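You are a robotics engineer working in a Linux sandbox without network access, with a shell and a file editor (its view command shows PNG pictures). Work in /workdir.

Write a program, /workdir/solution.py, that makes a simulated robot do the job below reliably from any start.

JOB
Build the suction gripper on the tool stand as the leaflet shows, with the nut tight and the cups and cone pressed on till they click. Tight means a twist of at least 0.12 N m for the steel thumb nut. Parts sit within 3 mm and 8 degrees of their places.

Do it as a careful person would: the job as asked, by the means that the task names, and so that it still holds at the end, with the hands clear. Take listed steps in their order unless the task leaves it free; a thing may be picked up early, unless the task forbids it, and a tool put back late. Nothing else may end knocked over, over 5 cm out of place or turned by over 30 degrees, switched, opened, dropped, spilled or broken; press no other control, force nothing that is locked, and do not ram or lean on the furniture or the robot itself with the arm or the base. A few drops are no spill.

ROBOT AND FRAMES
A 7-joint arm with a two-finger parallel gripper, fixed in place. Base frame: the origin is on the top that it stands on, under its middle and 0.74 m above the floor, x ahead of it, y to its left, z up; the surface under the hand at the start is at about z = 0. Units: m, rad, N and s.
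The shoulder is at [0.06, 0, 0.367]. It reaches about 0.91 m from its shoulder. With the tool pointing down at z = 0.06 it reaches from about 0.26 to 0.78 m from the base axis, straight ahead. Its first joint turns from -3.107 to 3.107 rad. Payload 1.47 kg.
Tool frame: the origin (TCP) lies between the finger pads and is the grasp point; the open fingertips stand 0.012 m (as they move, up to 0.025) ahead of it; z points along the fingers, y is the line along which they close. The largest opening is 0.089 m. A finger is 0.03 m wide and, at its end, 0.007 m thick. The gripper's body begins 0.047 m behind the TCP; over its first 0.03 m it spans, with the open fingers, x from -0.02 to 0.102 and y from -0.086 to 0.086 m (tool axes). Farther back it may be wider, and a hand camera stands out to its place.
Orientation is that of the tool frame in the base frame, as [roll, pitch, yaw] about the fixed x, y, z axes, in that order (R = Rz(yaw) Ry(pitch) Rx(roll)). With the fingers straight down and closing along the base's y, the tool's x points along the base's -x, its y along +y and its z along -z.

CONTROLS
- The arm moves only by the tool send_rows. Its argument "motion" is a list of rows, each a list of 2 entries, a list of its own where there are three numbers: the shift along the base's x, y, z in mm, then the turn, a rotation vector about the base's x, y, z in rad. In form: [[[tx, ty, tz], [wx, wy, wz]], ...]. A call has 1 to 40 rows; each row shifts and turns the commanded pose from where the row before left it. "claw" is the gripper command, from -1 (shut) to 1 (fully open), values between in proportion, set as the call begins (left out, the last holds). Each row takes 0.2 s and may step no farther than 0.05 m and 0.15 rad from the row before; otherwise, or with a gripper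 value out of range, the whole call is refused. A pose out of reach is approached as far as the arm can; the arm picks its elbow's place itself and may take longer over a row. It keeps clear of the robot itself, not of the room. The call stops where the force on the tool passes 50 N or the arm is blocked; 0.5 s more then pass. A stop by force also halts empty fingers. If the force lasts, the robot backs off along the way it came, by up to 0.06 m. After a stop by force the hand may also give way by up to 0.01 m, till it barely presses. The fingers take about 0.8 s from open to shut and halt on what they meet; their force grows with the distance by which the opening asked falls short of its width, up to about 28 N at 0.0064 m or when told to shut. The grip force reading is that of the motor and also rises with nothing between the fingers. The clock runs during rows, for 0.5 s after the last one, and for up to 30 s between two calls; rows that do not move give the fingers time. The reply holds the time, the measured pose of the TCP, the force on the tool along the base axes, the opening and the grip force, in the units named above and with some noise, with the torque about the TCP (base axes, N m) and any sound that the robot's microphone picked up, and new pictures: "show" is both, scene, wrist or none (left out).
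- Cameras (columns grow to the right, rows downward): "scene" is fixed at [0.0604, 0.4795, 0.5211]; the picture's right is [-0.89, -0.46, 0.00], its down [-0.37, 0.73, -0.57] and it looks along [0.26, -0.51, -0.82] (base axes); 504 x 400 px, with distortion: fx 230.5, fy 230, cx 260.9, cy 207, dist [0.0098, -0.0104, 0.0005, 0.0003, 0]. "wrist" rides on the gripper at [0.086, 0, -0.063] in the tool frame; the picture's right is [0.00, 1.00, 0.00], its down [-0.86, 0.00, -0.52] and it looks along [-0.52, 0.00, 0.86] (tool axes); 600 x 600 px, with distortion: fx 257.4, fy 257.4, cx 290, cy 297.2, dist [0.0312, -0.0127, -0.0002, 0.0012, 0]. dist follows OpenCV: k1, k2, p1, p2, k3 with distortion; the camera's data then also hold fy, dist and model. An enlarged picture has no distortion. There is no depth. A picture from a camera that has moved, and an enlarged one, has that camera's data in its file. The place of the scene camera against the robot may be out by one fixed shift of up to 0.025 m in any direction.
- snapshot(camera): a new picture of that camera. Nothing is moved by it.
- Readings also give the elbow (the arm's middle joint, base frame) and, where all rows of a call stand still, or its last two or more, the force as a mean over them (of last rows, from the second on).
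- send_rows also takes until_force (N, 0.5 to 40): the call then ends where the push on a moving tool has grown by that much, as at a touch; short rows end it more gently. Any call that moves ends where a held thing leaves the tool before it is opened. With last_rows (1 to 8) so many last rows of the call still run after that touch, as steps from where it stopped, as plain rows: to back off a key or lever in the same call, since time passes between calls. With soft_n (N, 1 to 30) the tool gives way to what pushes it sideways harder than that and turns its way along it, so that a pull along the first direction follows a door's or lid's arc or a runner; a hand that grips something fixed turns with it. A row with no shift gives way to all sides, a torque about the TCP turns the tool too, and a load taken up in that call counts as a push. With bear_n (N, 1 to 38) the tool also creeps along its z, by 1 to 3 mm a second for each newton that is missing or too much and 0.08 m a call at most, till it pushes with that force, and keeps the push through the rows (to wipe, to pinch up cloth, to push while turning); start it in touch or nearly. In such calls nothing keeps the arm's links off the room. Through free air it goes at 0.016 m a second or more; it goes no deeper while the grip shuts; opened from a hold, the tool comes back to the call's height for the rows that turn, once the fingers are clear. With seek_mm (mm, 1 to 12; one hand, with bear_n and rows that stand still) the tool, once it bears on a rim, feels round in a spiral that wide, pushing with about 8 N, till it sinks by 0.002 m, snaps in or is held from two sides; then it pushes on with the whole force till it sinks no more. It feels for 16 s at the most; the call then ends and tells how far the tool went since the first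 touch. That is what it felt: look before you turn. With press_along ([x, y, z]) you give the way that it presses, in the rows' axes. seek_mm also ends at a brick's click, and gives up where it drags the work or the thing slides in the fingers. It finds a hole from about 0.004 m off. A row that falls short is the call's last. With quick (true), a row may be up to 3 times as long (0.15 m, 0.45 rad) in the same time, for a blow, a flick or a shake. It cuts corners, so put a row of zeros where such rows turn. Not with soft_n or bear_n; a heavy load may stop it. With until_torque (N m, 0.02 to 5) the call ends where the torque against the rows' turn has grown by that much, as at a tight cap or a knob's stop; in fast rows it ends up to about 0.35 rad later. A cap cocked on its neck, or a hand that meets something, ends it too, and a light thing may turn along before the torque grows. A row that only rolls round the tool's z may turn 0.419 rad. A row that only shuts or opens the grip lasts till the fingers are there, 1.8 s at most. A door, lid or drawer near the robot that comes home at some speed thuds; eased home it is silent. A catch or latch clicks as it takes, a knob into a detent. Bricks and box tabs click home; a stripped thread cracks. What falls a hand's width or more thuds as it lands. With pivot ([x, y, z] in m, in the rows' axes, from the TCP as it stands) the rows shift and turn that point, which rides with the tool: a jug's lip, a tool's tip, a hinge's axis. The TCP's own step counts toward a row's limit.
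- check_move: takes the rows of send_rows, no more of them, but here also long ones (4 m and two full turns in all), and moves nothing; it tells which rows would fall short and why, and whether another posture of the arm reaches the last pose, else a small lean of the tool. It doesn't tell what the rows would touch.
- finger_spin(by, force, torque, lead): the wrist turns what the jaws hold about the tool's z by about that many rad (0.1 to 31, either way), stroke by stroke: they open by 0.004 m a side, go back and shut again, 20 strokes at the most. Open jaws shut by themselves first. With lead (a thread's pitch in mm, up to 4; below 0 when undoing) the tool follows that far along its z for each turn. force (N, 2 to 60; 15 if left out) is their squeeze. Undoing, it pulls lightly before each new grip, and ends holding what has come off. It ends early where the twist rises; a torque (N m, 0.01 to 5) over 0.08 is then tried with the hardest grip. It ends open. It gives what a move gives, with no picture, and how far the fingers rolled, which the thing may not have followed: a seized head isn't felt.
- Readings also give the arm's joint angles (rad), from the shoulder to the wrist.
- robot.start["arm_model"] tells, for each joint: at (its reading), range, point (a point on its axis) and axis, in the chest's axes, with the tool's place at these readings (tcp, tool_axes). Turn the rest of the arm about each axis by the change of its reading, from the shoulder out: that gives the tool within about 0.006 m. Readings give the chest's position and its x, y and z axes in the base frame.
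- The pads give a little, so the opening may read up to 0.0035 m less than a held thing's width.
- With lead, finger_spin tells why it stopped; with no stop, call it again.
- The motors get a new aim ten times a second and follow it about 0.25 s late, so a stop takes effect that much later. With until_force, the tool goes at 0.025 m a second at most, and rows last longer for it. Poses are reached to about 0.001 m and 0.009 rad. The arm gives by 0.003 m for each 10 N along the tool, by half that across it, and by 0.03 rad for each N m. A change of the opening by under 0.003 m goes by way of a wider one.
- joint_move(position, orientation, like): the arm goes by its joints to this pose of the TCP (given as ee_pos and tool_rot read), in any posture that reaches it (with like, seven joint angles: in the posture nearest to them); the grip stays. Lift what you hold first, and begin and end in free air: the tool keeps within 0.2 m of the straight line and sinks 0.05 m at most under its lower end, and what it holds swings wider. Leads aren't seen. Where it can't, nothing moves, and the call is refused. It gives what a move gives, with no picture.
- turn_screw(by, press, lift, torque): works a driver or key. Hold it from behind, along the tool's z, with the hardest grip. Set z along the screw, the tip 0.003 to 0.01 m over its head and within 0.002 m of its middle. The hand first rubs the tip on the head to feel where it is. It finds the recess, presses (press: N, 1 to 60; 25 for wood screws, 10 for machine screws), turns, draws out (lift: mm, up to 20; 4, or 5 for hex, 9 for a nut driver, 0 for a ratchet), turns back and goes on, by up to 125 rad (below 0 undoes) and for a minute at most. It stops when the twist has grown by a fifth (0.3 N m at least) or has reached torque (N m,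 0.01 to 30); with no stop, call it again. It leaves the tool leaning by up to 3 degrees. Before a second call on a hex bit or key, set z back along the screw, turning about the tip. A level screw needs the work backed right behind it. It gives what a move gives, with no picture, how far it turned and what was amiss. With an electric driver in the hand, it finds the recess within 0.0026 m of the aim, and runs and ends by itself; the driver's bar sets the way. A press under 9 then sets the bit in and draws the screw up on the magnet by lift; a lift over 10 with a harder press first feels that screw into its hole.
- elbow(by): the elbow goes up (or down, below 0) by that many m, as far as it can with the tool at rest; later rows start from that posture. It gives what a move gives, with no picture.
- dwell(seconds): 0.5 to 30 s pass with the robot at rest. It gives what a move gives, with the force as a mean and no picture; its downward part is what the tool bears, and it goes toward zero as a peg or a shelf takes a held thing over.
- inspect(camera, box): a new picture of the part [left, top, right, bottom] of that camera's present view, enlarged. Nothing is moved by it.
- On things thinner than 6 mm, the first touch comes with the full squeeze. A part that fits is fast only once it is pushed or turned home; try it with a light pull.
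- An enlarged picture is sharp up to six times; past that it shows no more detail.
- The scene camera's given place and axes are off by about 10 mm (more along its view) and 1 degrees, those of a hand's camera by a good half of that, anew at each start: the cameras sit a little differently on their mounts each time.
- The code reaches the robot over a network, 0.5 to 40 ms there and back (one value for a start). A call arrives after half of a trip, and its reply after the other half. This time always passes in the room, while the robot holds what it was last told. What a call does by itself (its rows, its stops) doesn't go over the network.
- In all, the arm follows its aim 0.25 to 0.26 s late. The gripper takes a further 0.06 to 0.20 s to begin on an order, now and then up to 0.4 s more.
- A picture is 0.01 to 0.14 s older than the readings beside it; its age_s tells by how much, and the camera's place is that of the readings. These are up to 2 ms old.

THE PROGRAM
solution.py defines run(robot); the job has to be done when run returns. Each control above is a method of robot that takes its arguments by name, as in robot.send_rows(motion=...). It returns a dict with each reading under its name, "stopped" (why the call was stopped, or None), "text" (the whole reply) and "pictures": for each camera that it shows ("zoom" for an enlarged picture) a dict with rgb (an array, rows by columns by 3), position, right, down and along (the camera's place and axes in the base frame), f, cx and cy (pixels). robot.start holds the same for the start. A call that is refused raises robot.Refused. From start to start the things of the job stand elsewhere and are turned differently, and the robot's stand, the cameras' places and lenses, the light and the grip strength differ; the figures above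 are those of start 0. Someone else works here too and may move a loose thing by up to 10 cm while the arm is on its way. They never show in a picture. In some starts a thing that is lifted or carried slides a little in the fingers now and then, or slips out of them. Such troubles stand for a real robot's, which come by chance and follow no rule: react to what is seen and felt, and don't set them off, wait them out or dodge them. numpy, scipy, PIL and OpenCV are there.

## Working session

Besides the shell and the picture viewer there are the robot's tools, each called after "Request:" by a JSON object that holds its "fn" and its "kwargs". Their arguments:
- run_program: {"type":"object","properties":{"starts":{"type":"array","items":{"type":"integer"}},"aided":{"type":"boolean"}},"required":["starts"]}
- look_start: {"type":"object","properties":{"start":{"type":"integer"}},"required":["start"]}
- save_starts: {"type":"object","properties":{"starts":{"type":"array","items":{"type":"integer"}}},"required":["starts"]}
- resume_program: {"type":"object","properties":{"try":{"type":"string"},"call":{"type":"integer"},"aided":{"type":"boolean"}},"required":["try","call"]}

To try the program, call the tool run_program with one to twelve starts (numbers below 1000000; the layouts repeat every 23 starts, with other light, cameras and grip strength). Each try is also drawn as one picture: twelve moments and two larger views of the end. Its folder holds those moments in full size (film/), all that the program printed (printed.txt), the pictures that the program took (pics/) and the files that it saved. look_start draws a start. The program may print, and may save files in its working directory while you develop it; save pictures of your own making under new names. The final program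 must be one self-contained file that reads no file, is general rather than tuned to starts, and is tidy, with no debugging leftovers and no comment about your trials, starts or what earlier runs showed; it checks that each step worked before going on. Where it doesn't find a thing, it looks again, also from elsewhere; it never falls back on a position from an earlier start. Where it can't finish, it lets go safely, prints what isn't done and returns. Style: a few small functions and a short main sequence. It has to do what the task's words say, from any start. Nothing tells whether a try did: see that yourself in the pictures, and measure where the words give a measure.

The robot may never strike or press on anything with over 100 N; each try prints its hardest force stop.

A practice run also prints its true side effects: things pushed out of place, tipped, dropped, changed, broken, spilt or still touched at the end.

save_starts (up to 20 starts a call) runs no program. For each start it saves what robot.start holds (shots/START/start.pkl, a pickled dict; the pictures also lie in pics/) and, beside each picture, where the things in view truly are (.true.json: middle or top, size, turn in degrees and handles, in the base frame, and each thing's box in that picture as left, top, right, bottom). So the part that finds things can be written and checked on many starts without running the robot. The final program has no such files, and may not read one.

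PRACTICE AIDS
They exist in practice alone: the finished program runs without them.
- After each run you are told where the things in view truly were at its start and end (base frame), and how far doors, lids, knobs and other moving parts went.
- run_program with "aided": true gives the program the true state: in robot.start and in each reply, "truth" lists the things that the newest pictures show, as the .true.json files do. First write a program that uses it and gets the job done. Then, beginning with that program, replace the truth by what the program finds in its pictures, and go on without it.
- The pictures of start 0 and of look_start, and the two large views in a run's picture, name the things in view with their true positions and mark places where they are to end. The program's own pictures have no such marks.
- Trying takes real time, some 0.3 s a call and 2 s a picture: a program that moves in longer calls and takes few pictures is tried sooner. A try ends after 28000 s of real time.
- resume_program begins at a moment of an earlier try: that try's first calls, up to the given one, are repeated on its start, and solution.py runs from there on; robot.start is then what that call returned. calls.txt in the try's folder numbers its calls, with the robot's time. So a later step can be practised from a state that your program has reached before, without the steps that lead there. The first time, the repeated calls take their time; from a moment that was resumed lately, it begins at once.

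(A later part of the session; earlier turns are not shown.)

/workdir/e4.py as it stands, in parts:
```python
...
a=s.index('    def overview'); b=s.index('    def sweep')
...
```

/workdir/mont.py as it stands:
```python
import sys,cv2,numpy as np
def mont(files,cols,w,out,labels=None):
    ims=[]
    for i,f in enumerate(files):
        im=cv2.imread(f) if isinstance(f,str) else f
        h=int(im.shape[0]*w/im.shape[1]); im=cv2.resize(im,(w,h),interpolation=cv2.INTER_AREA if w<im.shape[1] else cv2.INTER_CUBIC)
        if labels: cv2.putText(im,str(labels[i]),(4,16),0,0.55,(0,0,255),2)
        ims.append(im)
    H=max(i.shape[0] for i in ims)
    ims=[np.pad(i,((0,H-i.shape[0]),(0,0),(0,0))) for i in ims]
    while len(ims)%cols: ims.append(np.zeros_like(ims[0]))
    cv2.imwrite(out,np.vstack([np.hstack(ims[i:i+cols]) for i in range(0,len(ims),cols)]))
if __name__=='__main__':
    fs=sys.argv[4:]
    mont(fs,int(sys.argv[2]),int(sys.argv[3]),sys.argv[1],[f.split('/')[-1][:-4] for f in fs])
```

View /workdir/runs/029_start116/film.png

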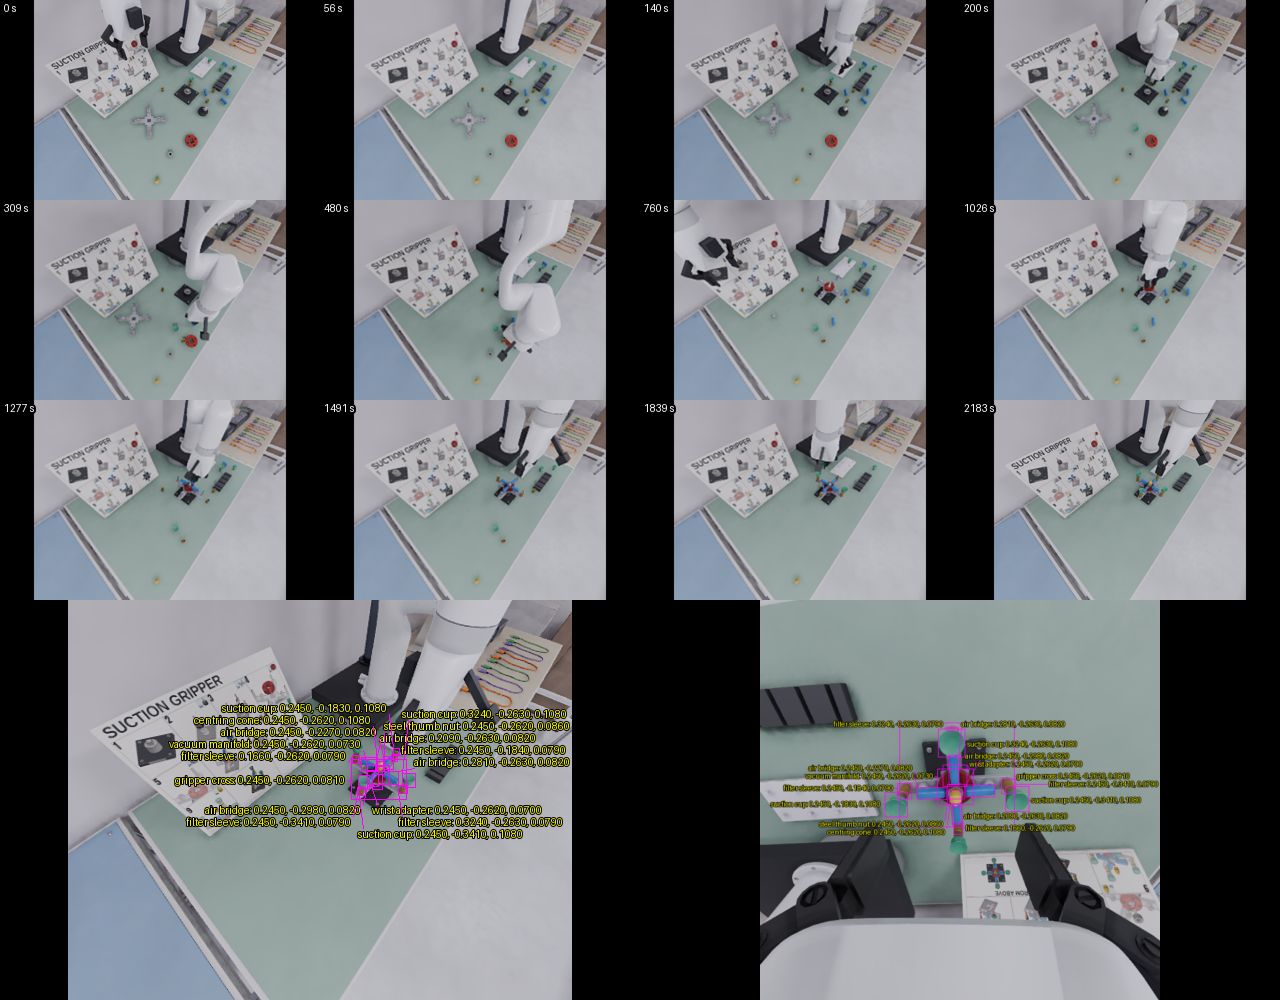

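Request:
{"fn": "run_program", "kwargs": {"starts": [117,118,119,120,121,122,123]}}

```text
start 117: the program ran to its end; ended at 1482 s after 971 calls; force stops 0; side effects: none; picture: runs/030_start117/film.png
truly, at the start (base frame, m): wrist adapter middle [0.208, -0.48, 0.036], turned 163.0 degrees; gripper cross middle [0.298, -0.668, 0.025], turned -132.0 degrees; vacuum manifold middle [0.378, -0.372, 0.007], turned 91.0 degrees; filter sleeve middle [0.341, -0.217, 0.013], turned -92.0 degrees; air bridge middle [0.341, -0.309, 0.014], turned 136.0 degrees; filter sleeve middle [0.339, 0.118, 0.013], turned -61.0 degrees; air bridge middle [0.38, 0.069, 0.014], turned 35.0 degrees; filter sleeve middle [0.447, -0.085, 0.013], turned 101.0 degrees; air bridge middle [0.416, -0.247, 0.014], turned 1.0 degrees; filter sleeve middle [0.305, -0.201, 0.013], turned -164.0 degrees; air bridge middle [0.395, -0.2, 0.014], turned 178.0 degrees; steel thumb nut middle [0.392, -0.476, 0.007], turned 36.0 degrees; centring cone middle [0.302, -0.429, 0.014], turned -135.0 degrees; suction cup middle [0.25, 0.108, 0.015], turned -44.0 degrees; suction cup middle [0.153, -0.319, 0.015], turned 112.0 degrees; suction cup middle [0.102, -0.444, 0.015], turned -48.0 degrees
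truly, at the end (base frame, m): wrist adapter middle [0.245, -0.313, 0.07], turned 180.0 degrees; gripper cross middle [0.245, -0.313, 0.081], turned -90.0 degrees; vacuum manifold middle [0.245, -0.313, 0.073], turned 90.0 degrees; filter sleeve middle [0.166, -0.313, 0.079], turned -125.0 degrees; air bridge middle [0.245, -0.277, 0.082], turned 90.0 degrees; filter sleeve middle [0.244, -0.392, 0.079], turned -148.0 degrees; air bridge middle [0.245, -0.349, 0.082], turned -90.0 degrees; filter sleeve middle [0.245, -0.234, 0.079], turned 69.0 degrees; air bridge middle [0.281, -0.313, 0.082], turned 0.0 degrees; filter sleeve middle [0.324, -0.313, 0.079], turned -172.0 degrees; air bridge middle [0.209, -0.313, 0.082], turned 180.0 degrees; steel thumb nut middle [0.245, -0.313, 0.086], turned 34.0 degrees; centring cone middle [0.245, -0.313, 0.108], turned -161.0 degrees; suction cup middle [0.245, -0.392, 0.108], turned -135.0 degrees; suction cup middle [0.166, -0.313, 0.108], turned 114.0 degrees; suction cup middle [0.324, -0.313, 0.108], turned -41.0 degrees
The suction gripper is built.

start 118: the program ran to its end; ended at 1740 s after 1199 calls; force stops 0; side effects: none; picture: runs/030_start118/film.png
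truly, at the start (base frame, m): wrist adapter middle [0.573, -0.138, 0.036], turned 162.0 degrees; gripper cross middle [0.408, -0.214, 0.025], turned 36.0 degrees; vacuum manifold middle [0.675, -0.093, 0.007], turned -79.0 degrees; filter sleeve middle [0.338, 0.295, 0.013], turned -43.0 degrees; air bridge middle [0.448, -0.006, 0.014], turned 162.0 degrees; filter sleeve middle [0.197, 0.219, 0.013], turned 102.0 degrees; air bridge middle [0.52, 0.04, 0.014], turned 30.0 degrees; filter sleeve middle [0.367, 0.094, 0.013], turned 45.0 degrees; air bridge middle [0.308, 0.322, 0.014], turned 74.0 degrees; filter sleeve middle [0.178, 0.329, 0.013], turned 52.0 degrees; air bridge middle [0.404, 0.242, 0.014], turned -43.0 degrees; steel thumb nut middle [0.567, 0.011, 0.007], turned 8.0 degrees; centring cone middle [0.635, -0.29, 0.014], turned -137.0 degrees; suction cup middle [0.25, 0.014, 0.015], turned 118.0 degrees; suction cup middle [0.081, 0.335, 0.015], turned -154.0 degrees; suction cup middle [0.468, 0.11, 0.015], turned 57.0 degrees
truly, at the end (base frame, m): wrist adapter middle [0.359, -0.013, 0.07], turned 135.0 degrees; gripper cross middle [0.359, -0.013, 0.081], turned 44.0 degrees; vacuum manifold middle [0.359, -0.013, 0.073], turned -46.0 degrees; filter sleeve middle [0.304, 0.043, 0.079], turned -80.0 degrees; air bridge middle [0.384, 0.012, 0.082], turned -136.0 degrees; filter sleeve middle [0.302, -0.068, 0.079], turned 60.0 degrees; air bridge middle [0.333, -0.038, 0.082], turned 45.0 degrees; filter sleeve middle [0.415, 0.042, 0.079], turned 50.0 degrees; air bridge middle [0.384, -0.038, 0.082], turned -46.0 degrees; filter sleeve middle [0.414, -0.07, 0.079], turned -35.0 degrees; air bridge middle [0.334, 0.013, 0.082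], turned -45.0 degrees; steel thumb nut middle [0.359, -0.013, 0.086], turned 8.0 degrees; centring cone middle [0.359, -0.013, 0.108], turned -116.0 degrees; suction cup middle [0.302, -0.068, 0.108], turned 107.0 degrees; suction cup middle [0.414, -0.069, 0.108], turned 111.0 degrees; suction cup middle [0.415, 0.042, 0.108], turned 50.0 degrees
The suction gripper is built.

start 119: the program ran to its end; ended at 1643 s after 1120 calls; force stops 0; side effects: none; picture: runs/030_start119/film.png
truly, at the start (base frame, m): wrist adapter middle [0.337, -0.419, 0.036], turned -172.0 degrees; gripper cross middle [0.166, -0.411, 0.025], turned -128.0 degrees; vacuum manifold middle [0.412, -0.208, 0.007], turned 80.0 degrees; filter sleeve middle [0.143, -0.214, 0.013], turned -129.0 degrees; air bridge middle [0.301, -0.09, 0.014], turned 51.0 degrees; filter sleeve middle [0.351, -0.356, 0.013], turned 70.0 degrees; air bridge middle [0.357, 0.095, 0.014], turned 87.0 degrees; filter sleeve middle [0.3, -0.006, 0.013], turned -17.0 degrees; air bridge middle [0.362, -0.104, 0.02], turned 130.0 degrees; filter sleeve middle [0.31, 0.065, 0.013], turned 171.0 degrees; air bridge middle [0.376, -0.293, 0.014], turned -89.0 degrees; steel thumb nut middle [0.3, -0.569, 0.007], turned 14.0 degrees; centring cone middle [0.363, -0.722, 0.014], turned -99.0 degrees; suction cup middle [0.243, -0.211, 0.025], turned -139.0 degrees; suction cup middle [0.352, 0.161, 0.015], turned -180.0 degrees; suction cup middle [0.434, -0.044, 0.015], turned 55.0 degrees
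truly, at the end (base frame, m): wrist adapter middle [0.245, -0.263, 0.07], turned 179.0 degrees; gripper cross middle [0.245, -0.263, 0.081], turned -91.0 degrees; vacuum manifold middle [0.245, -0.263, 0.073], turned 89.0 degrees; filter sleeve middle [0.324, -0.264, 0.079], turned -102.0 degrees; air bridge middle [0.209, -0.262, 0.082], turned -1.0 degrees; filter sleeve middle [0.166, -0.261, 0.079], turned 57.0 degrees; air bridge middle [0.244, -0.299, 0.082], turned -92.0 degrees; filter sleeve middle [0.247, -0.184, 0.079], turned -54.0 degrees; air bridge middle [0.246, -0.227, 0.082], turned 89.0 degrees; filter sleeve middle [0.243, -0.342, 0.079], turned 84.0 degrees; air bridge middle [0.281, -0.264, 0.082], turned -2.0 degrees; steel thumb nut middle [0.245, -0.263, 0.086], turned 25.0 degrees; centring cone middle [0.245, -0.263, 0.108], turned -86.0 degrees; suction cup middle [0.247, -0.184, 0.108], turned -126.0 degrees; suction cup middle [0.244, -0.342, 0.108], turned 91.0 degrees; suction cup middle [0.166, -0.261, 0.108], turned -9.0 degrees
The suction gripper is built.

start 120: the program ran to its end; ended at 1759 s after 1143 calls; force stops 0; side effects: none; picture: runs/030_start120/film.png
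truly, at the start (base frame, m): wrist adapter middle [0.482, -0.102, 0.036], turned 114.0 degrees; gripper cross middle [0.562, -0.256, 0.025], turned -36.0 degrees; vacuum manifold middle [0.402, -0.201, 0.007], turned 125.0 degrees; filter sleeve middle [0.21, -0.027, 0.013], turned -145.0 degrees; air bridge middle [0.213, 0.201, 0.014], turned 139.0 degrees; filter sleeve middle [0.325, 0.107, 0.013], turned 162.0 degrees; air bridge middle [0.065, 0.269, 0.014], turned 69.0 degrees; filter sleeve middle [0.3, -0.185, 0.013], turned 124.0 degrees; air bridge middle [0.437, 0.117, 0.014], turned 130.0 degrees; filter sleeve middle [0.29, 0.356, 0.013], turned -76.0 degrees; air bridge middle [0.419, 0.207, 0.014], turned -72.0 degrees; steel thumb nut middle [0.701, -0.319, 0.007], turned -77.0 degrees; centring cone middle [0.734, -0.277, 0.014], turned 24.0 degrees; suction cup middle [0.408, -0.085, 0.015], turned -32.0 degrees; suction cup middle [0.307, -0.119, 0.015], turned -91.0 degrees; suction cup middle [0.271, -0.08, 0.015], turned -149.0 degrees
truly, at the end (base frame, m): wrist adapter middle [0.359, -0.013, 0.07], turned 135.0 degrees; gripper cross middle [0.359, -0.013, 0.081], turned -44.0 degrees; vacuum manifold middle [0.359, -0.013, 0.073], turned 135.0 degrees; filter sleeve middle [0.303, 0.043, 0.079], turned -136.0 degrees; air bridge middle [0.334, 0.013, 0.082], turned -45.0 degrees; filter sleeve middle [0.415, 0.044, 0.079], turned 148.0 degrees; air bridge middle [0.385, -0.038, 0.082], turned -44.0 degrees; filter sleeve middle [0.304, -0.069, 0.079], turned 157.0 degrees; air bridge middle [0.385, 0.013, 0.082], turned -135.0 degrees; filter sleeve middle [0.416, -0.068, 0.079], turned -136.0 degrees; air bridge middle [0.334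, -0.038, 0.082], turned -134.0 degrees; steel thumb nut middle [0.359, -0.013, 0.086], turned -50.0 degrees; centring cone middle [0.359, -0.013, 0.108], turned 42.0 degrees; suction cup middle [0.303, 0.043, 0.108], turned -16.0 degrees; suction cup middle [0.304, -0.069, 0.108], turned -93.0 degrees; suction cup middle [0.416, -0.068, 0.108], turned -63.0 degrees
Setback: the cross is no longer where it was
The suction gripper is built.

start 121: the program ran to its end; ended at 1604 s after 1081 calls; force stops 0; side effects: none; picture: runs/030_start121/film.png
truly, at the start (base frame, m): wrist adapter middle [0.364, -0.455, 0.036], turned -61.0 degrees; gripper cross middle [0.17, -0.747, 0.025], turned -175.0 degrees; vacuum manifold middle [0.264, -0.558, 0.007], turned -141.0 degrees; filter sleeve middle [0.198, -0.54, 0.013], turned -41.0 degrees; air bridge middle [0.275, -0.478, 0.014], turned -180.0 degrees; filter sleeve middle [0.278, -0.44, 0.013], turned 165.0 degrees; air bridge middle [0.248, -0.134, 0.014], turned -118.0 degrees; filter sleeve middle [0.182, -0.258, 0.013], turned -128.0 degrees; air bridge middle [0.393, -0.261, 0.014], turned -56.0 degrees; filter sleeve middle [0.261, -0.28, 0.013], turned -28.0 degrees; air bridge middle [0.269, -0.328, 0.014], turned 0.0 degrees; steel thumb nut middle [0.394, -0.67, 0.007], turned 51.0 degrees; centring cone middle [0.391, -0.724, 0.014], turned -68.0 degrees; suction cup middle [0.394, -0.046, 0.015], turned 63.0 degrees; suction cup middle [0.32, -0.372, 0.015], turned 64.0 degrees; suction cup middle [0.243, -0.233, 0.015], turned -137.0 degrees
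truly, at the end (base frame, m): wrist adapter middle [0.195, -0.413, 0.07], turned -90.0 degrees; gripper cross middle [0.195, -0.413, 0.081], turned -90.0 degrees; vacuum manifold middle [0.195, -0.413, 0.073], turned -179.0 degrees; filter sleeve middle [0.275, -0.412, 0.079], turned -28.0 degrees; air bridge middle [0.16, -0.413, 0.082], turned -180.0 degrees; filter sleeve middle [0.196, -0.492, 0.079], turned 152.0 degrees; air bridge middle [0.196, -0.449, 0.082], turned -90.0 degrees; filter sleeve middle [0.195, -0.334, 0.079], turned -147.0 degrees; air bridge middle [0.195, -0.377, 0.082], turned -90.0 degrees; filter sleeve middle [0.116, -0.414, 0.079], turned -48.0 degrees; air bridge middle [0.231, -0.413, 0.082], turned 1.0 degrees; steel thumb nut middle [0.195, -0.413, 0.086], turned 39.0 degrees; centring cone middle [0.195, -0.413, 0.108], turned -160.0 degrees; suction cup middle [0.196, -0.492, 0.108], turned -2.0 degrees; suction cup middle [0.274, -0.412, 0.108], turned 103.0 degrees; suction cup middle [0.116, -0.413, 0.108], turned -170.0 degrees
The suction gripper is built.

start 122: the program ran to its end; ended at 1536 s after 1039 calls; force stops 0; side effects: none; picture: runs/030_start122/film.png
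truly, at the start (base frame, m): wrist adapter middle [0.389, -0.43, 0.036], turned 169.0 degrees; gripper cross middle [0.175, -0.541, 0.025], turned 23.0 degrees; vacuum manifold middle [0.349, -0.59, 0.007], turned -92.0 degrees; filter sleeve middle [0.113, -0.388, 0.013], turned -110.0 degrees; air bridge middle [0.452, -0.258, 0.014], turned -74.0 degrees; filter sleeve middle [0.184, -0.182, 0.023], turned -39.0 degrees; air bridge middle [0.296, -0.141, 0.014], turned -115.0 degrees; filter sleeve middle [0.276, -0.248, 0.013], turned -77.0 degrees; air bridge middle [0.287, -0.055, 0.014], turned -40.0 degrees; filter sleeve middle [0.326, -0.266, 0.013], turned -52.0 degrees; air bridge middle [0.365, -0.225, 0.014], turned -167.0 degrees; steel thumb nut middle [0.355, -0.703, 0.007], turned 88.0 degrees; centring cone middle [0.353, -0.757, 0.014], turned -93.0 degrees; suction cup middle [0.361, -0.313, 0.015], turned -108.0 degrees; suction cup middle [0.09, -0.31, 0.015], turned 34.0 degrees; suction cup middle [0.337, 0.046, 0.015], turned 22.0 degrees
truly, at the end (base frame, m): wrist adapter middle [0.245, -0.362, 0.07], turned 180.0 degrees; gripper cross middle [0.245, -0.362, 0.081], turned 89.0 degrees; vacuum manifold middle [0.245, -0.362, 0.073], turned -90.0 degrees; filter sleeve middle [0.246, -0.283, 0.079], turned -51.0 degrees; air bridge middle [0.246, -0.327, 0.082], turned -91.0 degrees; filter sleeve middle [0.244, -0.441, 0.079], turned -63.0 degrees; air bridge middle [0.209, -0.362, 0.082], turned -1.0 degrees; filter sleeve middle [0.324, -0.363, 0.079], turned -143.0 degrees; air bridge middle [0.245, -0.398, 0.082], turned -91.0 degrees; filter sleeve middle [0.167, -0.361, 0.079], turned -86.0 degrees; air bridge middle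 [0.281, -0.363, 0.082], turned 179.0 degrees; steel thumb nut middle [0.245, -0.362, 0.086], turned 92.0 degrees; centring cone middle [0.245, -0.362, 0.108], turned -89.0 degrees; suction cup middle [0.324, -0.363, 0.108], turned -82.0 degrees; suction cup middle [0.166, -0.361, 0.108], turned 47.0 degrees; suction cup middle [0.244, -0.441, 0.108], turned -55.0 degrees
Setback: the cross is no longer where it was
Setback: the part slipped out of the fingers
The suction gripper is built.

start 123: the program ran to its end; ended at 1701 s after 1147 calls; force stops 0; side effects: none; picture: runs/030_start123/film.png
truly, at the start (base frame, m): wrist adapter middle [0.338, -0.237, 0.036], turned 132.0 degrees; gripper cross middle [0.692, -0.374, 0.025], turned -86.0 degrees; vacuum manifold middle [0.628, -0.144, 0.007], turned 12.0 degrees; filter sleeve middle [0.59, -0.048, 0.013], turned -117.0 degrees; air bridge middle [0.531, -0.055, 0.014], turned 93.0 degrees; filter sleeve middle [0.566, -0.097, 0.013], turned 4.0 degrees; air bridge middle [0.252, -0.167, 0.014], turned -141.0 degrees; filter sleeve middle [0.239, 0.24, 0.013], turned -53.0 degrees; air bridge middle [0.206, 0.154, 0.014], turned -175.0 degrees; filter sleeve middle [0.391, 0.182, 0.013], turned -40.0 degrees; air bridge middle [0.442, 0.02, 0.014], turned -45.0 degrees; steel thumb nut middle [0.547, -0.184, 0.007], turned -164.0 degrees; centring cone middle [0.444, -0.315, 0.014], turned -34.0 degrees; suction cup middle [0.161, 0.22, 0.015], turned 109.0 degrees; suction cup middle [0.388, -0.202, 0.015], turned -113.0 degrees; suction cup middle [0.415, -0.118, 0.025], turned -84.0 degrees
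truly, at the end (base frame, m): wrist adapter middle [0.43, -0.154, 0.07], turned 135.0 degrees; gripper cross middle [0.43, -0.154, 0.081], turned -45.0 degrees; vacuum manifold middle [0.429, -0.154, 0.073], turned 45.0 degrees; filter sleeve middle [0.374, -0.21, 0.079], turned -144.0 degrees; air bridge middle [0.455, -0.129, 0.082], turned -135.0 degrees; filter sleeve middle [0.486, -0.099, 0.079], turned 5.0 degrees; air bridge middle [0.404, -0.129, 0.082], turned 135.0 degrees; filter sleeve middle [0.486, -0.21, 0.079], turned -126.0 degrees; air bridge middle [0.455, -0.18, 0.082], turned 135.0 degrees; filter sleeve middle [0.374, -0.099, 0.079], turned -93.0 degrees; air bridge middle [0.404, -0.18, 0.082], turned 45.0 degrees; steel thumb nut middle [0.43, -0.154, 0.086], turned 166.0 degrees; centring cone middle [0.43, -0.154, 0.108], turned -16.0 degrees; suction cup middle [0.485, -0.21, 0.108], turned 74.0 degrees; suction cup middle [0.374, -0.21, 0.108], turned 175.0 degrees; suction cup middle [0.374, -0.098, 0.108], turned -51.0 degrees
Setback: the fingers missed the manifold
Setback: the part slipped out of the fingers
Setback: the bridge is not in its place
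The suction gripper is built.
```

```bash
cd /workdir && python3 - <<'E'
import glob,re
from mont import mont
fs=[];lb=[]
for d in sorted(glob.glob('runs/02[89]_start*')+glob.glob('runs/030_start*')):
    p=max(glob.glob(d+'/pics/*_zoom.png'),key=lambda f:int(f.split('/')[-1].split('_')[0])); fs.append(p); lb.append(d[-3:])
mont(fs,6,260,'view/a.png',lb)
ps=sorted(glob.glob('runs/030_start123/pics/*_zoom.png'),key=lambda f:int(f.split('/')[-1].split('_')[0]))
print(len(ps))
sel=ps[66:122]
mont(sel,10,160,'view/b.png',[f.split('/')[-1].split('_')[0] for f in sel])
E
cmp solution.py runs/030_start123/solution.py && cmp solution.py runs/028_start101/solution.py && echo same; cat runs/02[89]_start*/printed.txt runs/030_start*/printed.txt | sort | uniq -c
```

```text
171
same
      2 Setback: no place to look from
      1 Setback: the bridge is not in its place
      2 Setback: the cross is no longer where it was
      1 Setback: the fingers missed the cup
      1 Setback: the fingers missed the manifold
     10 Setback: the part slipped out of the fingers
      1 Setback: the sleeve is no longer where it was
     23 The suction gripper is built.
```

View /workdir/view/a.png

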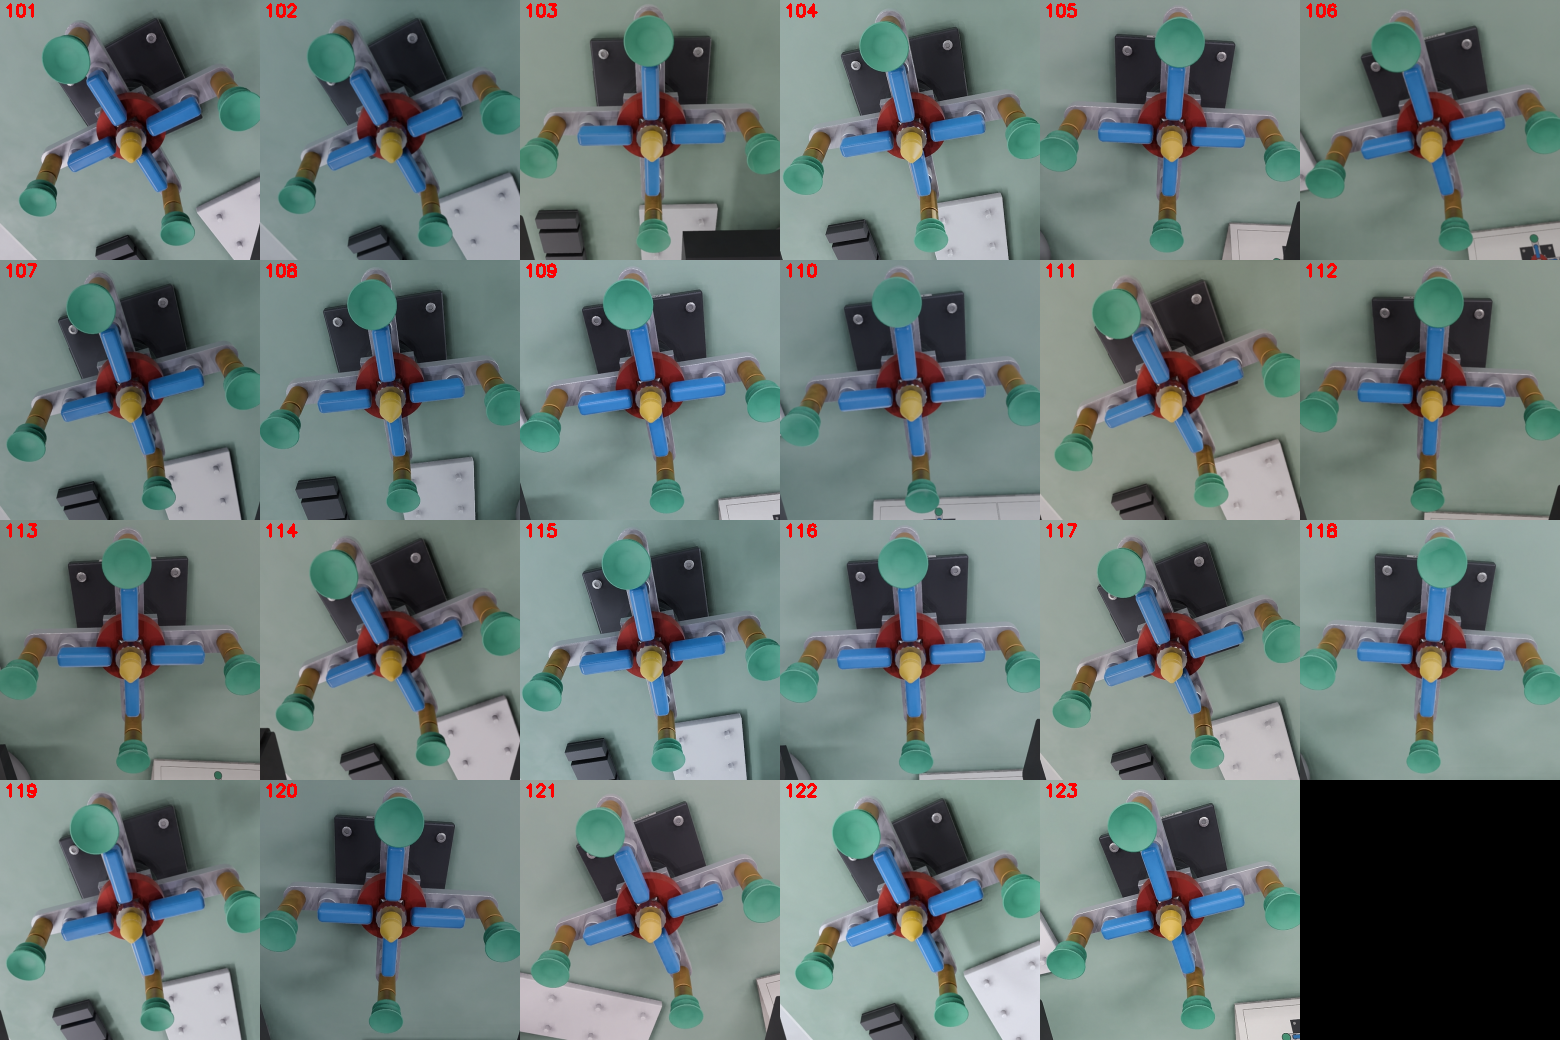

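View /workdir/view/b.png

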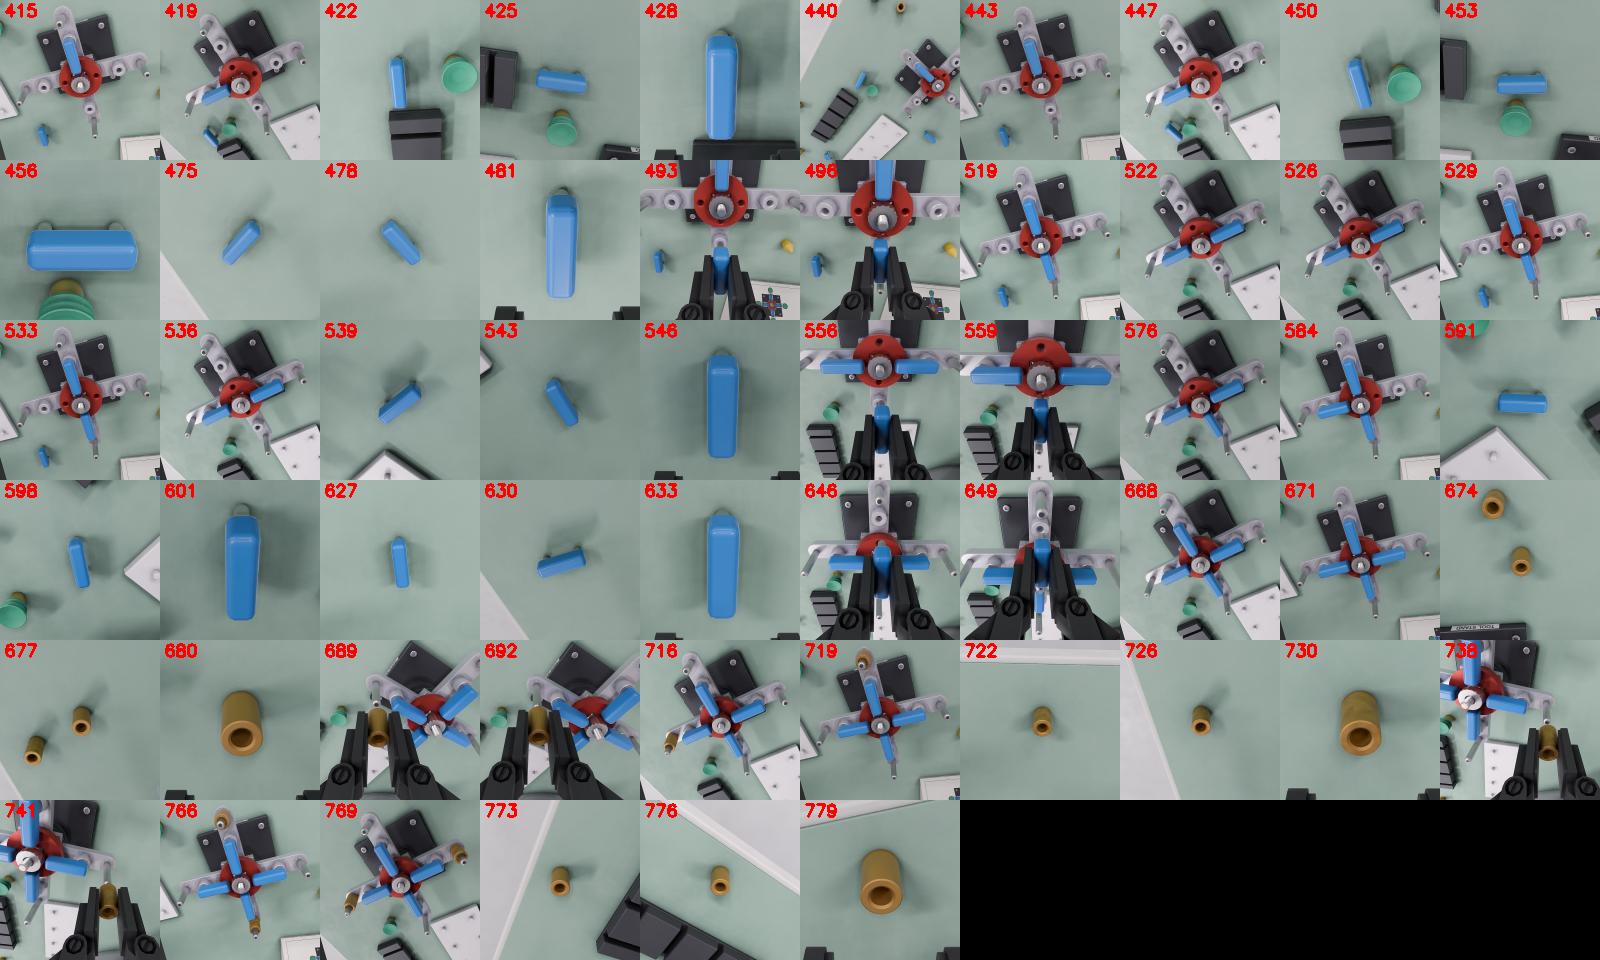

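```bash
cd /workdir && grep -n '#' solution.py | cut -c1-150; grep -nE 'open\(|pickle|truth|imwrite|print\(' solution.py; python3 -m py_compile solution.py && cmp solution.py runs/030_start123/solution.py && echo "final file = file tried"
```

```text
25:# ---------------------------------------------------------------- poses
70:# ---------------------------------------------------------------- shapes (given in mm)
236:# ---------------------------------------------------------------- pictures
358:# ---------------------------------------------------------------- finding things
537:# ---------------------------------------------------------------- the arm
796:# ---------------------------------------------------------------- what is where
798:FIXTURES = {"stand": (0.055, 0.055), "board": (0.107, 0.048), "rest": (0.086, 0.025)}  # half sizes of their tops
1025:# ---------------------------------------------------------------- picking up and putting down
1040:# The first grip of each kind is the one to fit it with.
1317:# ---------------------------------------------------------------- the assembly
1338:# The build only rests on the stand's peg, so the ends of the cross bear very little push (N).
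1571:                print("Setback:", trouble)
1586:    print("Not fitted: " + ", ".join(left) if left else "The suction gripper is built.")
final file = file tried
```

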